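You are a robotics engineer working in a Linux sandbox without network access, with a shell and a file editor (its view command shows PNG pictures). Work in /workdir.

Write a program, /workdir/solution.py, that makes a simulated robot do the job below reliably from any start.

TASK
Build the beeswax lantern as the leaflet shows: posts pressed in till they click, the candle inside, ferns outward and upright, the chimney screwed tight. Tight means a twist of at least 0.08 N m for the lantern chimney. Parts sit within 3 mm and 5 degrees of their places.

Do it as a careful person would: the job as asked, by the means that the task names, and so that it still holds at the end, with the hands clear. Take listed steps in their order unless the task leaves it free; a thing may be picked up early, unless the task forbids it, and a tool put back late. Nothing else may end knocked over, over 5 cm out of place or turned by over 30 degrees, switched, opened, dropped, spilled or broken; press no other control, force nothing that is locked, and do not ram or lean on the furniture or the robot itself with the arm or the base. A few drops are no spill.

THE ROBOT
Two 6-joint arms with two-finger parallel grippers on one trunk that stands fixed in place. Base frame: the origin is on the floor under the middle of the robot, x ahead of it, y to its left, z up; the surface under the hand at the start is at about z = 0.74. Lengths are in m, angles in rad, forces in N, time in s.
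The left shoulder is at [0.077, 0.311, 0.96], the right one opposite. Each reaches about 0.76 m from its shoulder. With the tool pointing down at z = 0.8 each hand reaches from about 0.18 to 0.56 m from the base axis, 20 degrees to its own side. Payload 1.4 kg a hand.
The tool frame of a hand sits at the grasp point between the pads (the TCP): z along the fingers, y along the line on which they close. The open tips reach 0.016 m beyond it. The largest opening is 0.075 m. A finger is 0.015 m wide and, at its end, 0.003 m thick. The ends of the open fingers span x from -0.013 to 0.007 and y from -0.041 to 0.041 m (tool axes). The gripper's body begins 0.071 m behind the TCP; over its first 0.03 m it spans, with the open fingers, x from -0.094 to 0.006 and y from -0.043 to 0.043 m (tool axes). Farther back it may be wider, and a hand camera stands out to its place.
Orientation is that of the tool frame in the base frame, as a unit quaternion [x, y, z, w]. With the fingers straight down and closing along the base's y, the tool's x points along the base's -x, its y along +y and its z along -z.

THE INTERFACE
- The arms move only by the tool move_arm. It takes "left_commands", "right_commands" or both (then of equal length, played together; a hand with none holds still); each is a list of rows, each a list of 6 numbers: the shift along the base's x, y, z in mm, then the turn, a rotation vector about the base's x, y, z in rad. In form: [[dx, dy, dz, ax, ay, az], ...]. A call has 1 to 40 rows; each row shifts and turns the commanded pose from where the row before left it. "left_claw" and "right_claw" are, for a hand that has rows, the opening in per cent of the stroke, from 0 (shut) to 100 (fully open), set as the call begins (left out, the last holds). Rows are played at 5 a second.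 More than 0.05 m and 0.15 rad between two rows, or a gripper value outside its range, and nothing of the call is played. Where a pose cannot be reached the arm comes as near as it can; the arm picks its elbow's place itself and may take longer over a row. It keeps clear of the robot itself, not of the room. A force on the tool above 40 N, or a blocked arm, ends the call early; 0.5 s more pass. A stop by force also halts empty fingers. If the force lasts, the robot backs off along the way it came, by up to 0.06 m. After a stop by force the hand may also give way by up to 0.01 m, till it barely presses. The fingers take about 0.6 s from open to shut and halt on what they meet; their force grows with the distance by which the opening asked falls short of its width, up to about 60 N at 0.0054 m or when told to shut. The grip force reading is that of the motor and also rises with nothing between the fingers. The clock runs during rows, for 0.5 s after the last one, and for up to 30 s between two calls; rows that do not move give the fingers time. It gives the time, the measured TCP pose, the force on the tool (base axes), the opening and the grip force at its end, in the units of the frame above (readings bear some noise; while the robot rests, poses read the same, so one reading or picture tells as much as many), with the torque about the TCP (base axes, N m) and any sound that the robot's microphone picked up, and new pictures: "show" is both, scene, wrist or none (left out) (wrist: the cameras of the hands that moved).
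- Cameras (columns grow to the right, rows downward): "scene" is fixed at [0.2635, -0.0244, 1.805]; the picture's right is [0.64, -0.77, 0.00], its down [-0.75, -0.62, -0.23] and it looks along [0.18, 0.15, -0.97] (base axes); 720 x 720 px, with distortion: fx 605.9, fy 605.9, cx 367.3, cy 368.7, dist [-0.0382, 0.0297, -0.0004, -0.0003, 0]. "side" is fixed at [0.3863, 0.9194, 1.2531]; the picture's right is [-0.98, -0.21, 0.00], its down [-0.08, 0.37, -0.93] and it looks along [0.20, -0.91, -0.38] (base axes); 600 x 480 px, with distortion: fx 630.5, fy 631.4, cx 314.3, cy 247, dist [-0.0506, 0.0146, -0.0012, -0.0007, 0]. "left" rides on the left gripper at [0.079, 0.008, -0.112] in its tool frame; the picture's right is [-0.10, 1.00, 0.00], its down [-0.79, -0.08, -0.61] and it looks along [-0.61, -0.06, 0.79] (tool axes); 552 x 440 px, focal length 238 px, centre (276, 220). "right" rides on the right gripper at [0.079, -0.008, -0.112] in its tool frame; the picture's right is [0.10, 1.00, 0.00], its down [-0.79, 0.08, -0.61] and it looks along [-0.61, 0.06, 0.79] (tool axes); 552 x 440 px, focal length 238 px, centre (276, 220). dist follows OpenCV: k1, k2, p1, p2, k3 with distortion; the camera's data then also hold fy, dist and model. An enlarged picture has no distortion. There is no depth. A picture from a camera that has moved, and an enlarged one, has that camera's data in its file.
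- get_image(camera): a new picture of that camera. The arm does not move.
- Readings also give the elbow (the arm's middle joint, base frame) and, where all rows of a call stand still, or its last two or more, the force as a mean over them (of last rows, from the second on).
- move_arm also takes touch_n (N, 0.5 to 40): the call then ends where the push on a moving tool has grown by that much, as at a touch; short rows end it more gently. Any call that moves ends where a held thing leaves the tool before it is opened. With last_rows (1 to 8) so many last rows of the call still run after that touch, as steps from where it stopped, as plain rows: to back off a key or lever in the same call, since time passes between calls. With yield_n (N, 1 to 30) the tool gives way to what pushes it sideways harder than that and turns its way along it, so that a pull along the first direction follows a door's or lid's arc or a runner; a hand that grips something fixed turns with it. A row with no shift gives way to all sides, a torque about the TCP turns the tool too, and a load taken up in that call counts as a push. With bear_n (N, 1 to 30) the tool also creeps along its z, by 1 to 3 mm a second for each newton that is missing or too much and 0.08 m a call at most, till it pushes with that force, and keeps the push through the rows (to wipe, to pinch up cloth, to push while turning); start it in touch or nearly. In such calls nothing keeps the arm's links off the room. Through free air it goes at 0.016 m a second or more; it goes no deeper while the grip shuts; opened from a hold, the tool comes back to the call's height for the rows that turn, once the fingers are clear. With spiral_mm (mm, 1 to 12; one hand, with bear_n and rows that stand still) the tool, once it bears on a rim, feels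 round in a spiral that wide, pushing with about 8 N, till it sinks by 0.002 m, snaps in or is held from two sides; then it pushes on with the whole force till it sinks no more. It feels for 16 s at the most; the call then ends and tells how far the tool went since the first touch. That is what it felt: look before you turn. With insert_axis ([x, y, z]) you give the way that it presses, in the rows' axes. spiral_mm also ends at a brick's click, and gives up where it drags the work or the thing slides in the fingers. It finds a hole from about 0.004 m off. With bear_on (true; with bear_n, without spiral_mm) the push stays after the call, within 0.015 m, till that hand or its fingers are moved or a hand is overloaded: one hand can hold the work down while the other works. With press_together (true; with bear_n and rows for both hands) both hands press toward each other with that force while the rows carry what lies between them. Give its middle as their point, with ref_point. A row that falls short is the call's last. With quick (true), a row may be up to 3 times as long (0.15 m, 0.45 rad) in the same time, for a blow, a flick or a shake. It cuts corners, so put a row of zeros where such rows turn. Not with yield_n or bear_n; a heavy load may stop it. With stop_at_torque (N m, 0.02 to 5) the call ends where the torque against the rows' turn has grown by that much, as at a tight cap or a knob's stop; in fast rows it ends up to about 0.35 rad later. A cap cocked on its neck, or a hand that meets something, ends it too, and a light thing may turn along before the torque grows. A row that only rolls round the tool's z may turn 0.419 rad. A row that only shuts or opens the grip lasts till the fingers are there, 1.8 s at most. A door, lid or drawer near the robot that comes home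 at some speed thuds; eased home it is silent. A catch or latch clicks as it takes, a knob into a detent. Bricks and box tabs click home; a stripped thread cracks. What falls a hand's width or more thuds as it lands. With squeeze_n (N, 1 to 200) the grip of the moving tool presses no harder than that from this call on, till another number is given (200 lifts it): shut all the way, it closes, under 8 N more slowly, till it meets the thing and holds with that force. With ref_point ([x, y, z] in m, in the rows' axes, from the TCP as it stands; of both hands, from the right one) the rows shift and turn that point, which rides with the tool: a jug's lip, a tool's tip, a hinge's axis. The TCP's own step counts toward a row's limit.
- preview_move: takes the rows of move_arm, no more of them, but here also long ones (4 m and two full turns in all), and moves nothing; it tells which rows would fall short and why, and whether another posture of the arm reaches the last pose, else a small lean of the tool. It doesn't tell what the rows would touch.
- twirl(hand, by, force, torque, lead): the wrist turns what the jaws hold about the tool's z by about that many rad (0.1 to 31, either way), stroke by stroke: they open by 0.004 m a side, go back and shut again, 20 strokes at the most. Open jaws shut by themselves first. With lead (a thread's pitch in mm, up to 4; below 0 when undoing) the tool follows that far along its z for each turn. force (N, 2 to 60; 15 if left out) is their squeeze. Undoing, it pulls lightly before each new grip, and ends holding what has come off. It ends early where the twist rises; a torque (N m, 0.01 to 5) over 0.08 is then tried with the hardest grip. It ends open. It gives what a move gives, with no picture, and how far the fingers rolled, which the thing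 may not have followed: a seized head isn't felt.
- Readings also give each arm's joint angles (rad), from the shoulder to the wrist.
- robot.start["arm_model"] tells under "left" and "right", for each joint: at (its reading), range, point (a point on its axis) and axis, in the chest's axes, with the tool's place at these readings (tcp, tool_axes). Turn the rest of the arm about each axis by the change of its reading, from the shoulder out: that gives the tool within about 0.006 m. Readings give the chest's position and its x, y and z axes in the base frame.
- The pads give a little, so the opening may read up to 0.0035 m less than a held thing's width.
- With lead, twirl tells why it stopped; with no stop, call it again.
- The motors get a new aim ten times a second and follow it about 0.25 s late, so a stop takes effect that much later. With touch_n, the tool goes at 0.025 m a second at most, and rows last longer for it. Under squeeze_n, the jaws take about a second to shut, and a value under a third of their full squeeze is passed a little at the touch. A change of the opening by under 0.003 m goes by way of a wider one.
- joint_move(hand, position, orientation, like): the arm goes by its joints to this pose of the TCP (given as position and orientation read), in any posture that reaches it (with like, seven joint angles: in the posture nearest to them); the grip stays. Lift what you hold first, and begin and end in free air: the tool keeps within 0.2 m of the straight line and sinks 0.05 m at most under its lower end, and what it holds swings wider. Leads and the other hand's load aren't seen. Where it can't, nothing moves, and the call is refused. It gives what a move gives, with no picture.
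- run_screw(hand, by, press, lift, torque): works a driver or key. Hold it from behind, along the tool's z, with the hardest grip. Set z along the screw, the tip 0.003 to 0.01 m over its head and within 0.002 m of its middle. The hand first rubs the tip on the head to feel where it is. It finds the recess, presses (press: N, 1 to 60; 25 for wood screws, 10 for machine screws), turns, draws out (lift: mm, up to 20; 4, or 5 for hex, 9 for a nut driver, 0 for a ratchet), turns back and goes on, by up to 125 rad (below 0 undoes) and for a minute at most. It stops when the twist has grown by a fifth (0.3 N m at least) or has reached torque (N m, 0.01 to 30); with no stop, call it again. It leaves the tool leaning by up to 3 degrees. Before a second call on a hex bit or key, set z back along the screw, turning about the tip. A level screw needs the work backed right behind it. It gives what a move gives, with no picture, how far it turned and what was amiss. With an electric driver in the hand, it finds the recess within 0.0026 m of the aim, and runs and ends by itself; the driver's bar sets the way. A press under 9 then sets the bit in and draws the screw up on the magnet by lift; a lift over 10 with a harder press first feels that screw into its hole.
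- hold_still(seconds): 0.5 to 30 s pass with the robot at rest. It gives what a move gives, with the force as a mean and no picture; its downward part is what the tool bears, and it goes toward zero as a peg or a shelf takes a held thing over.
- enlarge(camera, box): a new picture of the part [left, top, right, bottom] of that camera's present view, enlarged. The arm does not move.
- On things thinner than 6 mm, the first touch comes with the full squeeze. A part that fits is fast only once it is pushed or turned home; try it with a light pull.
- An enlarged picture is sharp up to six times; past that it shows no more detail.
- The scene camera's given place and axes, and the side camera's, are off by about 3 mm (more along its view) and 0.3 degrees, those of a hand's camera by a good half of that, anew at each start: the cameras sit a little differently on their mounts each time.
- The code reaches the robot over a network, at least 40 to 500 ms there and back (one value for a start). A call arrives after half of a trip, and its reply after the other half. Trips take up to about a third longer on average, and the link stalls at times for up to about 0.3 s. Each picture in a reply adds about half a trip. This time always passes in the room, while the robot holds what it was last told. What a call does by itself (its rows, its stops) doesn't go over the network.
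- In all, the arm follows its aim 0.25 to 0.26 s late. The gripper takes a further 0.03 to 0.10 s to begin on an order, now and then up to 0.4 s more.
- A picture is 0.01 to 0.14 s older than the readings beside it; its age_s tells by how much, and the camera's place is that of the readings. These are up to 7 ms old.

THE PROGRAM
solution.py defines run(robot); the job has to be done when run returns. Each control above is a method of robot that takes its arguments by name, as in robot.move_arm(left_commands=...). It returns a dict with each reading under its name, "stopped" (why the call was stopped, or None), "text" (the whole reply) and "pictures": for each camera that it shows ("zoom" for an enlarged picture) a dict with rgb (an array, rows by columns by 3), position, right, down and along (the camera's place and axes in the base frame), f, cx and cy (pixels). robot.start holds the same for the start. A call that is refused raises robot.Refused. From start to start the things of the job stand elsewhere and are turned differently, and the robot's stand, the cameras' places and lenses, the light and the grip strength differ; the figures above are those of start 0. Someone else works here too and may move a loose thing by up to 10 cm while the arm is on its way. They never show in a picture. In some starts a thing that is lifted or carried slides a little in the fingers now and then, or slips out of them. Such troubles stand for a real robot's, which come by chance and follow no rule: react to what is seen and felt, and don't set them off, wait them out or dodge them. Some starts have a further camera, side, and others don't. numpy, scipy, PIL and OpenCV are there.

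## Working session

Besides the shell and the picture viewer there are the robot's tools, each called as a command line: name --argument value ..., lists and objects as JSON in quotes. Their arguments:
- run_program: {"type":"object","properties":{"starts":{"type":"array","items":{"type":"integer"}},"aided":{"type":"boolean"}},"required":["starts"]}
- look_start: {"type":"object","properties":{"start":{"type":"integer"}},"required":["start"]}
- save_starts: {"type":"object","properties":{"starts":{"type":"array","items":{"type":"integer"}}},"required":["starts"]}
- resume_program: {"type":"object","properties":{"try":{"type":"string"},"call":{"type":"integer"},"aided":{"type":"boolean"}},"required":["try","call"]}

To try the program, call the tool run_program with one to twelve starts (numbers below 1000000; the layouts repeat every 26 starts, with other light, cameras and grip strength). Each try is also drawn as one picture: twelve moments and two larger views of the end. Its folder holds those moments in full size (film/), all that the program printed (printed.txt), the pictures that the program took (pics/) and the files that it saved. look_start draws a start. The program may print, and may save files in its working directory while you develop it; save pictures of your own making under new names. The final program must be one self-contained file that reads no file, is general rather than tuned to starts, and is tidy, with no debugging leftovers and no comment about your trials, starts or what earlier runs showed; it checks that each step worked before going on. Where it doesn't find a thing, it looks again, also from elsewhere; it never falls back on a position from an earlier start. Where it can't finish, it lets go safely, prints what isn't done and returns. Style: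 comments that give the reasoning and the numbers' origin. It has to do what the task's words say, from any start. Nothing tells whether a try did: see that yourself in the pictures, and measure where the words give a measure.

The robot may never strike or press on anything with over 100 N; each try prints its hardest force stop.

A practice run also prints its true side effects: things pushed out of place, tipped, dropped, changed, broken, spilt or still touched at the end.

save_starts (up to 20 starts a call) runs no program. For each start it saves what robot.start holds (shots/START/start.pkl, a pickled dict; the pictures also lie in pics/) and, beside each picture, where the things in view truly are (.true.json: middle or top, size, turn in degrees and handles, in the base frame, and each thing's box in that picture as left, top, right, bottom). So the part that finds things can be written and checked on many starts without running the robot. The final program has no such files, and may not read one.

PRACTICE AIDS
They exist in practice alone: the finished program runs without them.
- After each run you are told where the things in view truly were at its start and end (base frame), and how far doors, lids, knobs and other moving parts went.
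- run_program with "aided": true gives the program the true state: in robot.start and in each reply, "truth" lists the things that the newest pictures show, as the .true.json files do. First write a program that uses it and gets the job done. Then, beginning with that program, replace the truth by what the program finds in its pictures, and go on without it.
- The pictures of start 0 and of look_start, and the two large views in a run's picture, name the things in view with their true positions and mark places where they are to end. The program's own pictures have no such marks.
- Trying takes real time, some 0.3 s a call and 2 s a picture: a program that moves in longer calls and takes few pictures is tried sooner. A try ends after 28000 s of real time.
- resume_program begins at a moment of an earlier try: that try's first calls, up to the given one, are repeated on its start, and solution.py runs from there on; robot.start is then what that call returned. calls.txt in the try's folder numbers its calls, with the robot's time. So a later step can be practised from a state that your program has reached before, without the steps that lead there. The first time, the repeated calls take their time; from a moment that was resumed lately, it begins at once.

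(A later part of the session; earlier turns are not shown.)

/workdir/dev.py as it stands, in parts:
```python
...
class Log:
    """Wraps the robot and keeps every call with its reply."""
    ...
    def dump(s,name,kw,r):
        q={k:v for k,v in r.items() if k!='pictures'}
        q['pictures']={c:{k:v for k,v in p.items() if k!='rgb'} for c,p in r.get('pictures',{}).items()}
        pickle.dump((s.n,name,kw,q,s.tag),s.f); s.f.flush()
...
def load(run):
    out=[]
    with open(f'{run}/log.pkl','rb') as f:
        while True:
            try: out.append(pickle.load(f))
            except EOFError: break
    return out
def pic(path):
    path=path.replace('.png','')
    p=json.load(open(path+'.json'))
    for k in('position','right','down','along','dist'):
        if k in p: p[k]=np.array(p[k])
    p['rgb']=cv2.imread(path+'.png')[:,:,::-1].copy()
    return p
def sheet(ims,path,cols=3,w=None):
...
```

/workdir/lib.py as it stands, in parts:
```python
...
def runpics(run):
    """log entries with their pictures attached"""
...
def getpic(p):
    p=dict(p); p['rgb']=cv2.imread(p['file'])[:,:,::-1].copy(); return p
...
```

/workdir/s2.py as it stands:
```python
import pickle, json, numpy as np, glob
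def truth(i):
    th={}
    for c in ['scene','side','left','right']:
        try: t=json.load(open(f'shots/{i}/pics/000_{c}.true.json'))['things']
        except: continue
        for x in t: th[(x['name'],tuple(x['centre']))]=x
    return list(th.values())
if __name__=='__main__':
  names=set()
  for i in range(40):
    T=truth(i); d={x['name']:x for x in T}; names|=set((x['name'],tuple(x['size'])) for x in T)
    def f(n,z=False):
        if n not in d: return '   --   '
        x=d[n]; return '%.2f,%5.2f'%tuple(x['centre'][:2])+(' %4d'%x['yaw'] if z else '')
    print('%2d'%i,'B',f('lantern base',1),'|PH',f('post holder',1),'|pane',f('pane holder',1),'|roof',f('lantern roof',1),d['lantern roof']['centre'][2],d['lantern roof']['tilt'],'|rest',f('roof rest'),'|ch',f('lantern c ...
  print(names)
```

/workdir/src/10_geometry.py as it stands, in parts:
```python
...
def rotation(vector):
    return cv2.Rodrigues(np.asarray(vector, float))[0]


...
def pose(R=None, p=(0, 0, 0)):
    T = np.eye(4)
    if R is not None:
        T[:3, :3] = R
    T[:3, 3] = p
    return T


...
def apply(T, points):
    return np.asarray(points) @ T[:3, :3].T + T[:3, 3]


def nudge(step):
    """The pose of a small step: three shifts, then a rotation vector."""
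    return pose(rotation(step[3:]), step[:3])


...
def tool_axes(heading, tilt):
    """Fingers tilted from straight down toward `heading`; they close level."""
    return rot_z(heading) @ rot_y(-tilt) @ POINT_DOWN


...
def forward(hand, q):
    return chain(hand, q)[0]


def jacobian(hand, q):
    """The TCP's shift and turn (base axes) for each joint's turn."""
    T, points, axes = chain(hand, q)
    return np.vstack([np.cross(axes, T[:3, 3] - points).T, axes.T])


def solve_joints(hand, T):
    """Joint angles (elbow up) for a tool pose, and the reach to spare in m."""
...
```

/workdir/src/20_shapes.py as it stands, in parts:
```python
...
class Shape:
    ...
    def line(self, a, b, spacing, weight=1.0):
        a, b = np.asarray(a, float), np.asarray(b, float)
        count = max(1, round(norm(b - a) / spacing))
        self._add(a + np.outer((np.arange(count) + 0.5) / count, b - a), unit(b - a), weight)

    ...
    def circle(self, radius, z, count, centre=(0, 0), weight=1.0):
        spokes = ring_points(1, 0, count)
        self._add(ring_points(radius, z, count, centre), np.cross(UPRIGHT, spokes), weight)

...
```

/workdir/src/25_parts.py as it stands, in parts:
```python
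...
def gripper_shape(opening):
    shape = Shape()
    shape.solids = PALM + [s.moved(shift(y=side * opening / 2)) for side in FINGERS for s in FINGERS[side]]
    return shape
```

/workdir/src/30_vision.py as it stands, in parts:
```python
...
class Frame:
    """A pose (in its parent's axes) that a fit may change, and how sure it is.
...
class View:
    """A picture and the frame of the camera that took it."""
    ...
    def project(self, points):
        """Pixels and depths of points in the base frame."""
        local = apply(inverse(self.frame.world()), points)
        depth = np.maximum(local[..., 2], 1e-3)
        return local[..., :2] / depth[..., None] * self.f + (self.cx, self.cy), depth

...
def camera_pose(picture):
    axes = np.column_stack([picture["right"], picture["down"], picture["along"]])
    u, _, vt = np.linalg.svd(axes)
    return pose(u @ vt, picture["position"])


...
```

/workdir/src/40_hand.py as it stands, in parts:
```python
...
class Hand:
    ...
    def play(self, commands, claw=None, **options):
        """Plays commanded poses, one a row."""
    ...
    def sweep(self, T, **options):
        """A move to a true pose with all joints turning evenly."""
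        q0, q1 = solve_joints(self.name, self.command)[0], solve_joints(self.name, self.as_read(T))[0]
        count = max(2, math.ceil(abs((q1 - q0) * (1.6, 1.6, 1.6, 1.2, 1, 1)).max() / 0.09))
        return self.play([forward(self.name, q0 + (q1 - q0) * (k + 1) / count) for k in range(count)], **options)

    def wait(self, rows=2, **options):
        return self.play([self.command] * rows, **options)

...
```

View /workdir/v/a.png

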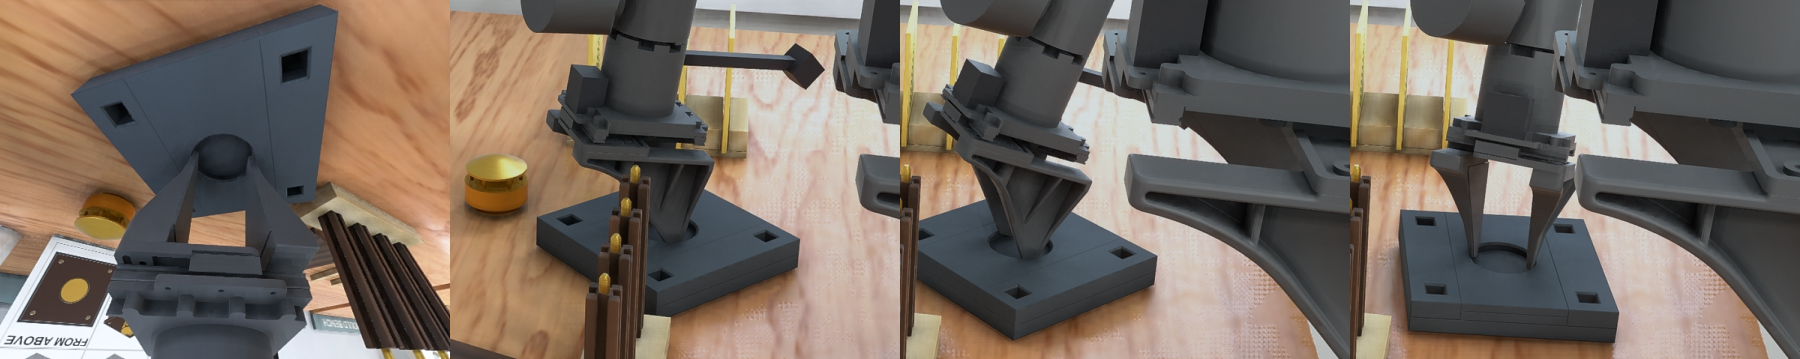

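```bash
cd /workdir
cat > solution.py <<'E'
import sys; sys.path.insert(0,'/workdir')
from lib import *
sys.stdout=open('out.txt','w')
def run(robot):
    r=Log(robot); h=Hand(r,'right')
    G=pose(tool_axes(30*DEG,12*DEG),(0.33,-0.05,0.92))
    h.sweep(G); h.wait(3)
    q0=solve_joints('right',h.command)[0]; D=[]
    def step(ds,tag):
        h.play([forward('right',q0+np.asarray(d)*1e-3*np.ones(6)) for d in ds]); D.append((tag,np.asarray(ds[-1])*np.ones(6),(h.q-q0)*1000,h.reply['t']))
    for d in list(range(2,50,2))+list(range(50,-30,-2))+list(range(-30,1,2)): step([d],'ramp')
    rng=np.random.default_rng(0)
    for k in range(16):
        t=rng.normal(size=6)*3; s=1 if k<8 else -1
        step([t-s*40]*2,'back'); step([t-s*d for d in (30,20,12,6,2,0)],'appr'); step([t],'hold')
    B=np.array([4.5,15,10,8,7,6])
    for k in range(12):
        t=rng.normal(size=6)*3
        step([t+B*a*(-1)**i for i,a in enumerate(np.linspace(2.4,0.8,14))]+[t],'dither1')
    for k in range(12):
        t=rng.normal(size=6)*3
        step([t+B*a*(-1)**i for i,a in enumerate(np.linspace(1.7,0.5,12)) for _ in range(2)]+[t],'dither2')
    pickle.dump(D,open('D.pkl','wb'))
E
```

```text
(no output)
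```

run_program --starts '[0]'

```text
start 0: the program crashed; ended at 131 s after 131 calls; force stops 0; side effects: none; picture: runs/010_start0/film.png
truly, at the start (base frame, m): lantern base middle [0.443, -0.037, 0.753], turned 44.0 degrees; votive candle middle [0.748, -0.224, 0.765], turned -90.0 degrees; beeswax pane middle [0.412, -0.276, 0.8], turned -88.0 degrees; beeswax pane middle [0.452, -0.274, 0.8], turned -88.0 degrees; beeswax pane middle [0.492, -0.273, 0.8], turned -88.0 degrees; beeswax pane middle [0.532, -0.272, 0.8], turned -88.0 degrees; lantern roof middle [0.587, 0.19, 0.746], turned 162.0 degrees; lantern post middle [0.457, 0.25, 0.814], turned -90.0 degrees; lantern post middle [0.457, 0.202, 0.814], turned -90.0 degrees; lantern post middle [0.457, 0.154, 0.814], turned -90.0 degrees; lantern post middle [0.456, 0.106, 0.814], turned -90.0 degrees; lantern chimney middle [0.589, -0.1, 0.762], turned -167.0 degrees; pane holder middle [0.472, -0.274, 0.753], turned -88.0 degrees; post holder middle [0.457, 0.178, 0.75], turned -90.0 degrees; roof rest middle [0.603, 0.355, 0.746], turned -90.0 degrees
truly, at the end (base frame, m): lantern base middle [0.443, -0.037, 0.753], turned 44.0 degrees; votive candle middle [0.748, -0.224, 0.765], turned -90.0 degrees; beeswax pane middle [0.412, -0.276, 0.8], turned -88.0 degrees; beeswax pane middle [0.452, -0.274, 0.8], turned -88.0 degrees; beeswax pane middle [0.492, -0.273, 0.8], turned -88.0 degrees; beeswax pane middle [0.532, -0.272, 0.8], turned -88.0 degrees; lantern roof middle [0.587, 0.19, 0.746], turned 162.0 degrees; lantern post middle [0.457, 0.25, 0.814], turned -90.0 degrees; lantern post middle [0.457, 0.202, 0.814], turned -90.0 degrees; lantern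 post middle [0.457, 0.154, 0.814], turned -90.0 degrees; lantern post middle [0.456, 0.106, 0.814], turned -90.0 degrees; lantern chimney middle [0.589, -0.1, 0.762], turned -167.0 degrees; pane holder middle [0.472, -0.274, 0.753], turned -88.0 degrees; post holder middle [0.457, 0.178, 0.75], turned -90.0 degrees; roof rest middle [0.603, 0.355, 0.746], turned -90.0 degrees
Traceback (most recent call last):
  File "solution.py", line 19, in run
    step([t+B*a*(-1)**i for i,a in enumerate(np.linspace(2.4,0.8,14))]+[t],'dither1')
    ~~~~^^^^^^^^^^^^^^^^^^^^^^^^^^^^^^^^^^^^^^^^^^^^^^^^^^^^^^^^^^^^^^^^^^^^^^^^^^^^^
  File "solution.py", line 10, in step
    h.play([forward('right',q0+np.asarray(d)*1e-3*np.ones(6)) for d in ds]); D.append((tag,np.asarray(ds[-1])*np.ones(6),(h.q-q0)*1000,h.reply['t']))
    ~~~~~~^^^^^^^^^^^^^^^^^^^^^^^^^^^^^^^^^^^^^^^^^^^^^^^^^^^^^^^^^^^^^^^^^
  File "/workdir/src/40_hand.py", line 118, in play
    self.note(self.robot.move_arm(**call))
              ~~~~~~~~~~~~~~~~~~~^^^^^^^^
  File "/workdir/dev.py", line 17, in call
    r=getattr(s.r,name)(**kw); s.n+=1; s.dump(name,kw,r); return r
Refused: row 2 steps farther than a row can; nothing moved
```

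```bash
cd /workdir && python3 - <<'E'
from lib import *
D=pickle.load(open('runs/010_start0/D.pkl','rb'))
im=np.full((700,1500,3),255,np.uint8)
R=[d for d in D if d[0]=='ramp']
for j in range(6):
    ox,oy=(j%3)*500+180,(j//3)*350+220
    cv2.line(im,(ox-120,oy+120),(ox+200,oy-200),(200,200,200))
    P=np.array([[ox+d[1][j]*4,oy-d[2][j]*4] for d in R]).astype(int)
    cv2.polylines(im,[P],False,(255,0,0))
    for p in P: cv2.circle(im,tuple(p),2,(0,0,255),-1)
cv2.imwrite('v/a.png',im)
for tag in ('appr','hold','dither1','dither2'):
    E=np.array([d[2]-d[1] for d in D if d[0]==tag]); print(tag); print(E.T.round().astype(int))
E
```

```text
Traceback (most recent call last):
  File "<stdin>", line 2, in <module>
FileNotFoundError: [Errno 2] No such file or directory: 'runs/010_start0/D.pkl'
```

View /workdir/v/a.png

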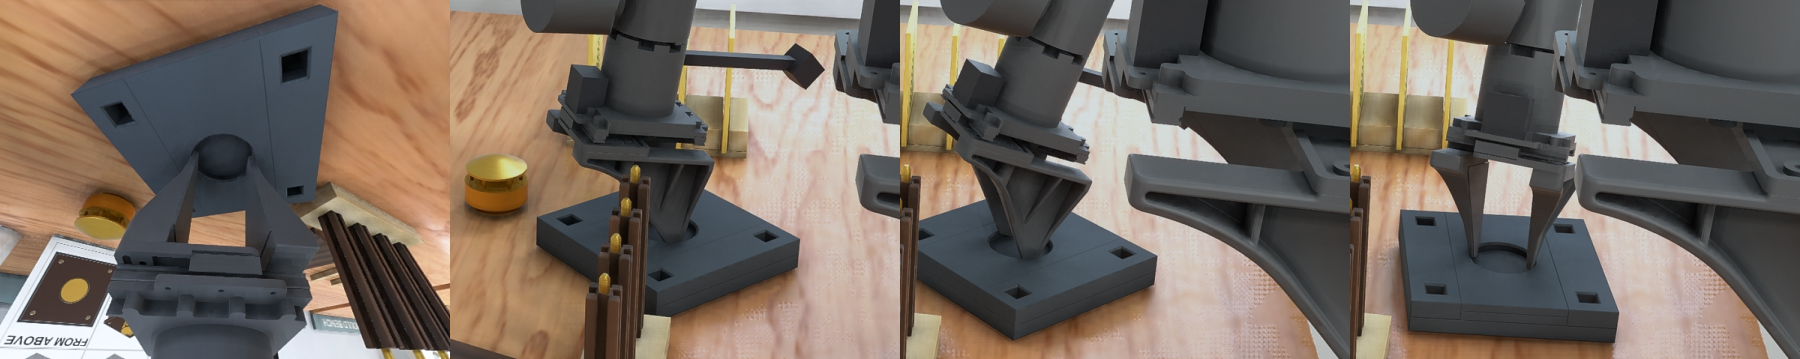

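```bash
cd /workdir && cat > jl.py <<'E'
from lib import *
def joints_log(run,hand):
    L=load(run); r=L[0][3]
    def rd(r):
        T=forward(hand,np.array(r[hand+'_joint angles'])[[0,1,3,4,5,6]]); return pose(T[:3,:3],r[hand+'_position'])
    C=rd(r); out=[]
    for n,name,kw,r,tag in L[1:]:
        if name=='move_arm' and hand+'_commands' in kw:
            for row in kw[hand+'_commands']:
                C=pose(rotation(row[3:])@C[:3,:3],C[:3,3]+np.array(row[:3])/1000)
            if r['stopped']: C=rd(r)
            out.append((len(kw[hand+'_commands']),solve_joints(hand,C)[0],np.array(r[hand+'_joint angles'])[[0,1,3,4,5,6]],solve_joints(hand,rd(r))[0],r))
    return out
E
python3 - <<'E'
from jl import *
D=joints_log('runs/010_start0','right')[1:]; q0=D[0][1]
D=[(d[0],(d[1]-q0)*1000,(d[3]-q0)*1000) for d in D]
im=np.full((700,1500,3),255,np.uint8)
R=D[:81]
for j in range(6):
    ox,oy=(j%3)*500+180,(j//3)*350+220
    cv2.line(im,(ox-120,oy+120),(ox+200,oy-200),(200,200,200))
    P=np.array([[ox+d[1][j]*4,oy-d[2][j]*4] for d in R]).astype(int)
    cv2.polylines(im,[P],False,(255,0,0))
    for p in P: cv2.circle(im,tuple(map(int,p)),2,(0,0,255),-1)
cv2.imwrite('v/a.png',im)
for o in (0,1,2):
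    E=np.array([d[2]-d[1] for d in D[81+o::3]]); print(o); print(E.T.round().astype(int))
E
```

```text
0
[[  6   5   6   4   5   7   3   3  -2   0   2   0  -1  -3   0  -2]
 [ 20  13  15  19  17   9  13  16 -12 -19 -15 -15  -8  -9 -15 -14]
 [ -6   5   6  -2   4   2   5   1  -7  -4  -4   2   0  -8  -8  -7]
 [  9  10   1  16  11  10   9   7   9  -5   0  -2   2   0   0  -1]
 [  8   3   8   3   6   2   5   2  -9  -4  -7  -6  -4  -5  -5  -4]
 [ 12   9   8   2   4   3   3   7  -2   2   3   2   2   0  -3  -4]]
1
[[ -4  -4  -5  -1  -3  -2  -6  -3   5   4   5   5   4   3   3   3]
 [-12  -6 -12 -13  -7 -13 -11 -16  11  12   9   9  10  12  10  16]
 [ -6  -8   0  -1  -5  -3  -2  -4   9   7  11   9   9   7   7   2]
 [ -2   4  -4  -6   0  -2   0  -6   9   7   6   6   5   6   4  12]
 [ -8  -9  -8  -3  -4  -6  -9  -7   6   1   7   3   5   5   1   2]
 [ -4  -6  -2   0  -1  -3  -6  -5   6   3  10  10   3   9   1   5]]
2
[[ -3  -4  -5  -1  -2  -2  -6  -3   5   4   5   5   4   3   3   3]
 [-12  -4 -13 -13  -7 -13 -11 -14  11  10   7   9  10  12  12  17]
 [ -5 -10   0  -1  -5  -3  -1  -7   9   9  13   9   9   6   4   1]
 [ -2   6  -4  -5   0  -2   0  -2   9   5   3   7   5   6   7  13]
 [ -8  -9  -8  -4  -4  -6  -9  -7   6   1   7   3   6   6   4   2]
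 [ -4  -6  -2  -1   1  -3  -5  -5   6   3  10  10   3  10   4   5]]
```

View /workdir/v/a.png

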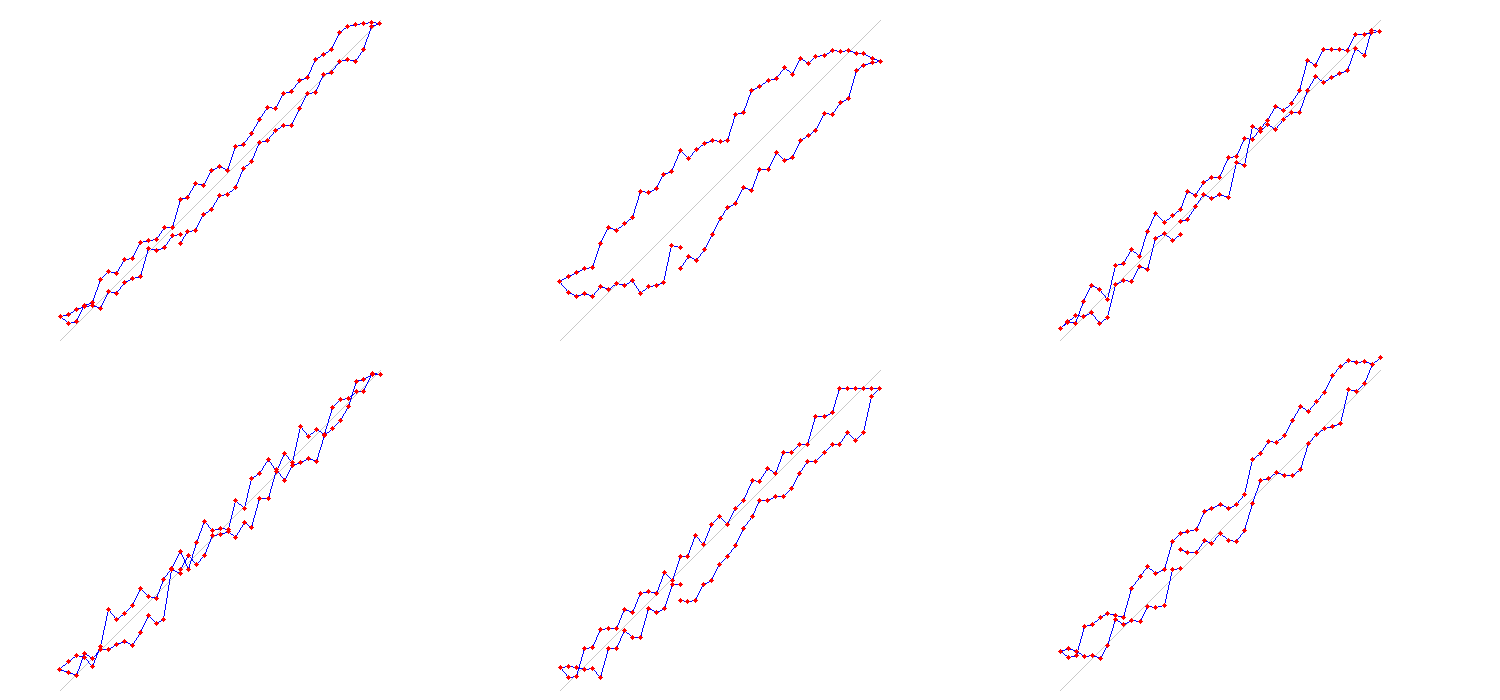

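```bash
cd /workdir && python3 - <<'E'
from jl import *
D=joints_log('runs/010_start0','right')[1:]; q0=D[0][1]
for d in D[:45]: print(((d[1]-q0)*1000).round()[0],((d[2]-d[1])*1000).round().astype(int),((d[2]-d[3])*1000).round(1),np.array(d[4]['right_position'])*1000,d[4]['t'])
E
```

```text
0.0 [ -6 -10  -4   2  -8   5] [-0.4  1.6 -3.4  1.8 -0.1 -0.4] [331.1 -49.  926.9] 2.9
2.0 [ -4 -10  -3   2 -10   3] [ 0.5  0.7 -0.9  0.3  0.1  0.5] [329.5 -48.9 925.7] 3.7
4.0 [ -6 -14  -1  -2 -12   1] [ 0.3 -0.3 -0.4  0.6  0.1  0.3] [329.2 -49.1 925.2] 4.6
6.0 [ -5 -12  -1  -2 -10   1] [-0.7  0.8 -1.3  0.4 -0.2 -0.7] [327.5 -49.4 923.4] 5.4
8.0 [ -5 -11  -2   0 -11  -1] [ 0.1  0.1  0.6 -0.7  0.   0.1] [326.5 -50.  922.3] 6.3
10.0 [-4 -9 -4 -1 -9 -1] [-0.3  0.2 -0.4  0.1 -0.1 -0.3] [325.7 -49.8 920.7] 7.1
12.0 [-6 -8 -6 -3 -9 -5] [-0.7  0.3  0.4 -0.8 -0.1 -0.7] [325.8 -50.1 919.9] 8.0
14.0 [-4 -8 -2 -5 -8 -5] [ 1.5  1.4 -2.3  0.9  0.3  1.5] [324.1 -51.4 917.4] 9.0
16.0 [-3 -7 -4 -3 -6 -6] [-0.2  0.4 -1.6  1.1 -0.  -0.2] [322.7 -51.2 916.2] 9.9
18.0 [-3 -9  2 -5 -5 -1] [ 0.1  1.1 -3.4  2.3  0.   0.1] [320.6 -52.6 914. ] 10.7
20.0 [ 0 -7  4 -4 -3  3] [ 0.3 -0.1  2.1 -1.9  0.   0.3] [318.6 -52.7 912.6] 11.5
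22.0 [-2 -9  2 -4 -5  1] [-0.1 -0.2  0.1  0.1 -0.  -0.1] [318.1 -53.  912.1] 12.4
24.0 [-2 -8  0  1 -6  0] [-0.7 -1.2  1.5 -0.3 -0.1 -0.7] [316.4 -53.5 911.1] 13.2
26.0 [ -2 -10  -2  -3  -8  -2] [ 0.1  0.6 -1.1  0.5  0.   0.1] [316.1 -53.2 911.1] 14.1
28.0 [ -4 -12  -2  -1  -8  -4] [ 0.  -0.1 -0.7  0.8  0.   0. ] [315.3 -54.4 910.5] 14.9
30.0 [ -1 -10  -1  -5  -6  -4] [ 0.7 -0.3  2.3 -2.   0.1  0.7] [314.4 -54.  909.1] 15.8
32.0 [  1 -10   1  -5  -5   1] [ 1.2  0.4  0.6 -0.9  0.2  1.2] [312.3 -54.6 907.3] 16.7
34.0 [ -1 -11   0  -5  -7   1] [ 0.9  0.2 -1.8  1.7  0.1  0.9] [311.5 -55.1 906.1] 17.5
36.0 [ 0 -9 -2 -2 -7 -1] [-0.6 -0.2 -0.3  0.4 -0.1 -0.6] [309.7 -55.1 905.1] 18.4
38.0 [ -2 -10  -4  -2  -7  -3] [-1.1  1.  -1.6  0.4 -0.1 -1.1] [309.2 -55.8 904.9] 19.2
40.0 [  0 -12   0  -4  -9  -3] [ 0.  -2.   3.4 -1.4  0.   0. ] [307.8 -55.7 903.7] 20.1
42.0 [ -2 -12  -2  -3  -8   3] [-0.4 -0.9  2.8 -1.9 -0.  -0.4] [307.1 -56.4 903.3] 20.9
44.0 [ -4  -5  -3   4 -12   1] [ 0.1  1.2 -1.8  0.7  0.   0.1] [304.4 -58.9 899.9] 21.8
46.0 [ -3  -7  -5   2 -12   1] [ 0.2 -0.  -0.1  0.2  0.   0.2] [304.1 -58.1 899.9] 22.6
48.0 [ 0 -7 -3  2 -5  3] [-0.7  1.1 -2.3  1.1 -0.1 -0.7] [302.1 -59.1 898.3] 23.5
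50.0 [-2 -9 -5  0 -5  2] [-1.3  0.9 -2.   1.  -0.1 -1.3] [302.2 -59.1 898.3] 24.3
48.0 [ 2 -6 -3  2 -3  4] [ 0.3  1.1 -1.8  0.7  0.   0.3] [302.1 -59.1 898.1] 25.2
46.0 [ 2 -4 -1  0 -1  5] [-1.4 -0.2 -1.3  1.3 -0.1 -1.4] [303.  -58.3 897.7] 26.0
44.0 [ 4 -2  1  2  1  7] [-1.  -0.2 -1.3  1.3 -0.1 -1. ] [303.1 -58.4 897.7] 26.9
42.0 [ 6  0  1  1  3 10] [-0.7 -0.9  0.8  0.1 -0.1 -0.7] [304.3 -57.3 898.3] 27.7
40.0 [ 7  2  3  3  5 11] [-0.  -0.7  0.4  0.3 -0.  -0. ] [304.7 -57.8 898.3] 28.5
38.0 [ 5  4  5  3  1 11] [ 0.  -0.9  0.5  0.4  0.   0. ] [305.4 -57.8 898.2] 29.3
36.0 [ 5  5  7 -2  2  8] [-0.6 -0.5  0.4  0.1 -0.1 -0.6] [306.9 -57.  898.5] 30.2
34.0 [6 7 6 0 4 8] [-0.4 -0.3  1.5 -1.2 -0.  -0.4] [307.9 -56.7 899.5] 31.0
32.0 [ 4  9  6  2 -1  8] [ 0.1  1.3 -1.9  0.6  0.   0.1] [308.3 -57.  899.7] 31.9
30.0 [ 4 11  1  7  1 10] [-1.3  0.2 -1.3  1.  -0.1 -1.2] [309.6 -56.  901.1] 32.7
28.0 [ 5  9  1 -1  1 10] [ 0.5  0.2 -0.2  0.   0.1  0.5] [312.5 -54.2 903. ] 33.5
26.0 [ 5 13  1  3  3  7] [-0.8  0.5 -0.3 -0.2 -0.1 -0.8] [312.7 -54.6 902.9] 34.4
24.0 [ 5 13  3  1  0  9] [ 0.8  1.1 -1.3  0.2  0.1  0.8] [313.7 -54.3 903.5] 35.2
22.0 [ 7 13  2  7  3 11] [ 0.5 -0.4 -0.8  1.2  0.1  0.5] [314.  -54.1 904.5] 36.1
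20.0 [ 6 14  4  3  2 10] [ 0.7  0.1  1.1 -1.1  0.1  0.7] [315.6 -53.6 905.4] 37.0
18.0 [ 4 16  1  5  4 10] [ 0.   1.1 -1.1 -0.   0.   0. ] [317.3 -53.7 906.4] 37.8
16.0 [ 3 12  3  0  1  3] [-0.2  0.7 -1.3  0.5 -0.  -0.2] [319.1 -52.7 908.2] 38.7
14.0 [ 5 13  1  4  1  3] [ 0.4  0.3 -0.7  0.5  0.1  0.4] [319.7 -52.1 909.5] 39.6
12.0 [ 1 10  1 -1 -1  4] [ 0.3  1.7 -2.6  0.9  0.   0.3] [322.3 -51.7 911.7] 40.7
```

```bash
cd /workdir && python3 - <<'E'
import s2,json
for i in range(26):
    T=s2.truth(i); d={x['name']:x for x in T}
    print(i,[round(x['yaw']-d['pane holder']['yaw']) for x in T if x['name']=='beeswax pane'],[x['tilt'] for x in T if x['name']=='beeswax pane'],[round(x['yaw']-d['post holder']['yaw']) for x in T if x['name']=='lantern post'],[x['name'] for x in T if x['name'] not in ('beeswax pane','lantern post','lantern base','lantern roof','votive candle','lantern chimney','pane holder','post holder','roof rest')])
for x in s2.truth(0): print(x)
E
```

```text
0 [0, 0, 0, 0] [0, 0, 0, 0] [0, 0, 0, 0] []
1 [0, 0, 0, 0] [0, 0, 0, 0] [0, 0, 0, 0] []
2 [0, 0, 0, 0] [0, 0, 0, 0] [0, 0, 0, 0] []
3 [0, 0, 0, 0] [0, 0, 0, 0] [0, 0, 0, 0] []
4 [0, 0, 0, 0] [0, 0, 0, 0] [0, 0, 0, 0] []
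5 [0, 0, 0, 0] [0, 0, 0, 0] [0, 0, 0, 0] []
6 [0, 0, 0, 0] [0, 0, 0, 0] [0, 0, 0, 0] []
7 [0, 0, 0, 0] [0, 0, 0, 0] [0, 0, 0, 0] ['leaflet']
8 [0, 0, 0, 0] [0, 0, 0, 0] [0, 0, 0, 0] []
9 [0, 0, 0, 0] [0, 0, 0, 0] [0, 0, 0, 0] []
10 [0, 0, 0, 0] [0, 0, 0, 0] [0, 0, 0, 0] []
11 [0, 0, 0, 0] [0, 0, 0, 0] [0, 0, 0, 0] []
12 [0, 0, 0, 0] [0, 0, 0, 0] [0, 0, 0, 0] []
13 [0, 0, 0, 0] [0, 0, 0, 0] [0, 0, 0, 0] []
14 [0, 0, 0, 0] [0, 0, 0, 0] [0, 0, 0, 0] []
15 [0, 0, 0, 0] [0, 0, 0, 0] [0, 0, 0, 0] []
16 [0, 0, 0, 0] [0, 0, 0, 0] [0, 0, 0, 0] []
17 [0, 0, 0, 0] [0, 0, 0, 0] [0, 0, 0, 0] []
18 [0, 0, 0, 0] [0, 0, 0, 0] [0, 0, 0, 0] []
19 [0, 0, 0, 0] [0, 0, 0, 0] [0, 0, 0, 0] []
20 [0, 0, 0, 0] [0, 0, 0, 0] [0, 0, 0, 0] []
21 [0, 0, 0, 0] [0, 0, 0, 0] [0, 0, 0, 0] []
22 [0, 0, 0, 0] [0, 0, 0, 0] [0, 0, 0, 0] []
23 [0, 0, 0, 0] [0, 0, 0, 0] [0, 0, 0, 0] []
24 [0, 0, 0, 0] [0, 0, 0, 0] [0, 0, 0, 0] []
25 [0, 0, 0, 0] [0, 0, 0, 0] [0, 0, 0, 0] []
{'name': 'lantern base', 'centre': [0.443, -0.037, 0.753], 'size': [0.14, 0.14, 0.026], 'yaw': 44.0, 'tilt': 0, 'foot_top_z': [0.74, 0.766], 'box': [270, 147, 393, 257]}
{'name': 'votive candle', 'centre': [0.748, -0.224, 0.765], 'size': [0.044, 0.044, 0.05], 'yaw': -90.0, 'tilt': 0, 'foot_top_z': [0.74, 0.79]}
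{'name': 'beeswax pane', 'centre': [0.412, -0.276, 0.8], 'size': [0.094, 0.005, 0.108], 'yaw': -88.0, 'tilt': 0, 'foot_top_z': [0.746, 0.854], 'box': [114, 181, 213, 225]}
{'name': 'beeswax pane', 'centre': [0.452, -0.274, 0.8], 'size': [0.094, 0.005, 0.108], 'yaw': -88.0, 'tilt': 0, 'foot_top_z': [0.746, 0.854], 'box': [126, 203, 216, 248]}
{'name': 'beeswax pane', 'centre': [0.492, -0.273, 0.8], 'size': [0.094, 0.005, 0.108], 'yaw': -88.0, 'tilt': 0, 'foot_top_z': [0.746, 0.854], 'box': [204, 222, 219, 267]}
{'name': 'beeswax pane', 'centre': [0.532, -0.272, 0.8], 'size': [0.094, 0.005, 0.108], 'yaw': -88.0, 'tilt': 0, 'foot_top_z': [0.746, 0.854], 'box': [201, 239, 222, 288]}
{'name': 'lantern roof', 'centre': [0.587, 0.19, 0.746], 'size': [0.132, 0.132, 0.013], 'yaw': 162.0, 'tilt': 0, 'foot_top_z': [0.74, 0.753], 'box': [400, 240, 469, 296]}
{'name': 'lantern post', 'centre': [0.457, 0.25, 0.814], 'size': [0.018, 0.018, 0.132], 'yaw': -90.0, 'tilt': 0, 'foot_top_z': [0.748, 0.88], 'box': [492, 223, 552, 283]}
{'name': 'lantern post', 'centre': [0.457, 0.202, 0.814], 'size': [0.018, 0.018, 0.132], 'yaw': -90.0, 'tilt': 0, 'foot_top_z': [0.748, 0.88], 'box': [464, 221, 537, 284]}
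{'name': 'lantern post', 'centre': [0.457, 0.154, 0.814], 'size': [0.018, 0.018, 0.132], 'yaw': -90.0, 'tilt': 0, 'foot_top_z': [0.748, 0.88], 'box': [436, 219, 500, 282]}
{'name': 'lantern post', 'centre': [0.456, 0.106, 0.814], 'size': [0.018, 0.018, 0.132], 'yaw': -90.0, 'tilt': 0, 'foot_top_z': [0.748, 0.88], 'box': [409, 218, 464, 281]}
{'name': 'lantern chimney', 'centre': [0.589, -0.1, 0.762], 'size': [0.052, 0.052, 0.044], 'yaw': -167.0, 'tilt': 0, 'foot_top_z': [0.74, 0.784], 'box': [272, 255, 299, 284]}
{'name': 'pane holder', 'centre': [0.472, -0.274, 0.753], 'size': [0.08, 0.16, 0.026], 'yaw': -88.0, 'tilt': 0, 'foot_top_z': [0.74, 0.766], 'box': [148, 168, 219, 246]}
{'name': 'post holder', 'centre': [0.457, 0.178, 0.75], 'size': [0.19, 0.052, 0.02], 'yaw': -90.0, 'tilt': 0, 'foot_top_z': [0.74, 0.76], 'box': [392, 202, 523, 239]}
{'name': 'roof rest', 'centre': [0.603, 0.355, 0.746], 'size': [0.082, 0.1, 0.012], 'yaw': -90.0, 'tilt': 0, 'foot_top_z': [0.74, 0.752], 'box': [468, 260, 535, 297]}
```

```bash
cd /workdir && python3 - <<'E'
from lib import *
p=pic('runs/009_start0/pics/019_zoom'); print(p['rgb'].shape,p['f'])
p=pic('runs/009_start0/pics/010_zoom'); print(p['rgb'].shape,p['f'])
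# stiffness from logs: torque = J^T F versus deflection
from jl import *
rows=[]
for run in ('runs/008_start0','runs/009_start0'):
    for d in joints_log(run,'right'):
        r=d[4]
        if r['stopped']: continue
        tau=jacobian('right',d[2]).T@np.r_[r['right_wrist_force'],r['right_torque']]
        rows.append(np.r_[tau,d[2]-d[1]])
rows=np.array(rows)
for j in range(6):
    k=rows[:,j]@rows[:,6+j]/(rows[:,6+j]@rows[:,6+j]); print(j,k,np.std(rows[:,j]-k*rows[:,6+j]),abs(rows[:,j]).max())
E
python3 - <<'E'
import sys; sys.path.insert(0,'/workdir')
import os; os.chdir('/workdir')
from lib import *
L=runpics('runs/009_start0')
ims=[]
for k,e in enumerate(L):
    if e[1]=='enlarge' and e[2]['camera']=='side':
        p=getpic(e[3]['pictures']['zoom']); V=View(p,Frame(camera_pose(p)))
        j=k
        while 'right_joint angles' not in L[j][3]: j-=1
        q=np.array(L[j][3]['right_joint angles'])[[0,1,3,4,5,6]]
        T=forward('right',q)@nudge(np.array([2.6,-3.6,-2.8,15.8,18,50.6])/1000)
        im=p['rgb'][:,:,::-1].copy()
        for s in gripper_shape(L[j][3]['right_gripper_width']).solids:
            for u in V.project(apply(T,s.corners))[0]: cv2.circle(im,tuple(map(int,u)),2,(0,255,0),-1)
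        for x in (0.079,0.089,0.099):
          for z in (-0.112,-0.122,-0.132):
            u=V.project(apply(T,(x,-0.008,z)))[0]; cv2.circle(im,tuple(map(int,u)),2,(0,0,255),-1)
        ims.append(im)
sheet(ims[:2],'v/a.png',2)
E
```

```text
(479, 600, 3) 1877.0
(440, 552, 3) 503.4
0 66.9439893138841 0.25631577429968083 2.7374943118530553
1 72.43271060984432 0.9155099397723334 6.182413743836214
2 80.10800866544476 0.5185039136875829 3.189125405154726
3 10.99581378974362 0.5669862506349971 2.0785534770840095
4 7.8704361016682425 0.09305541586469403 0.6410490769781092
5 9.045099667253817 0.0597436614744722 0.5974979700634395
```

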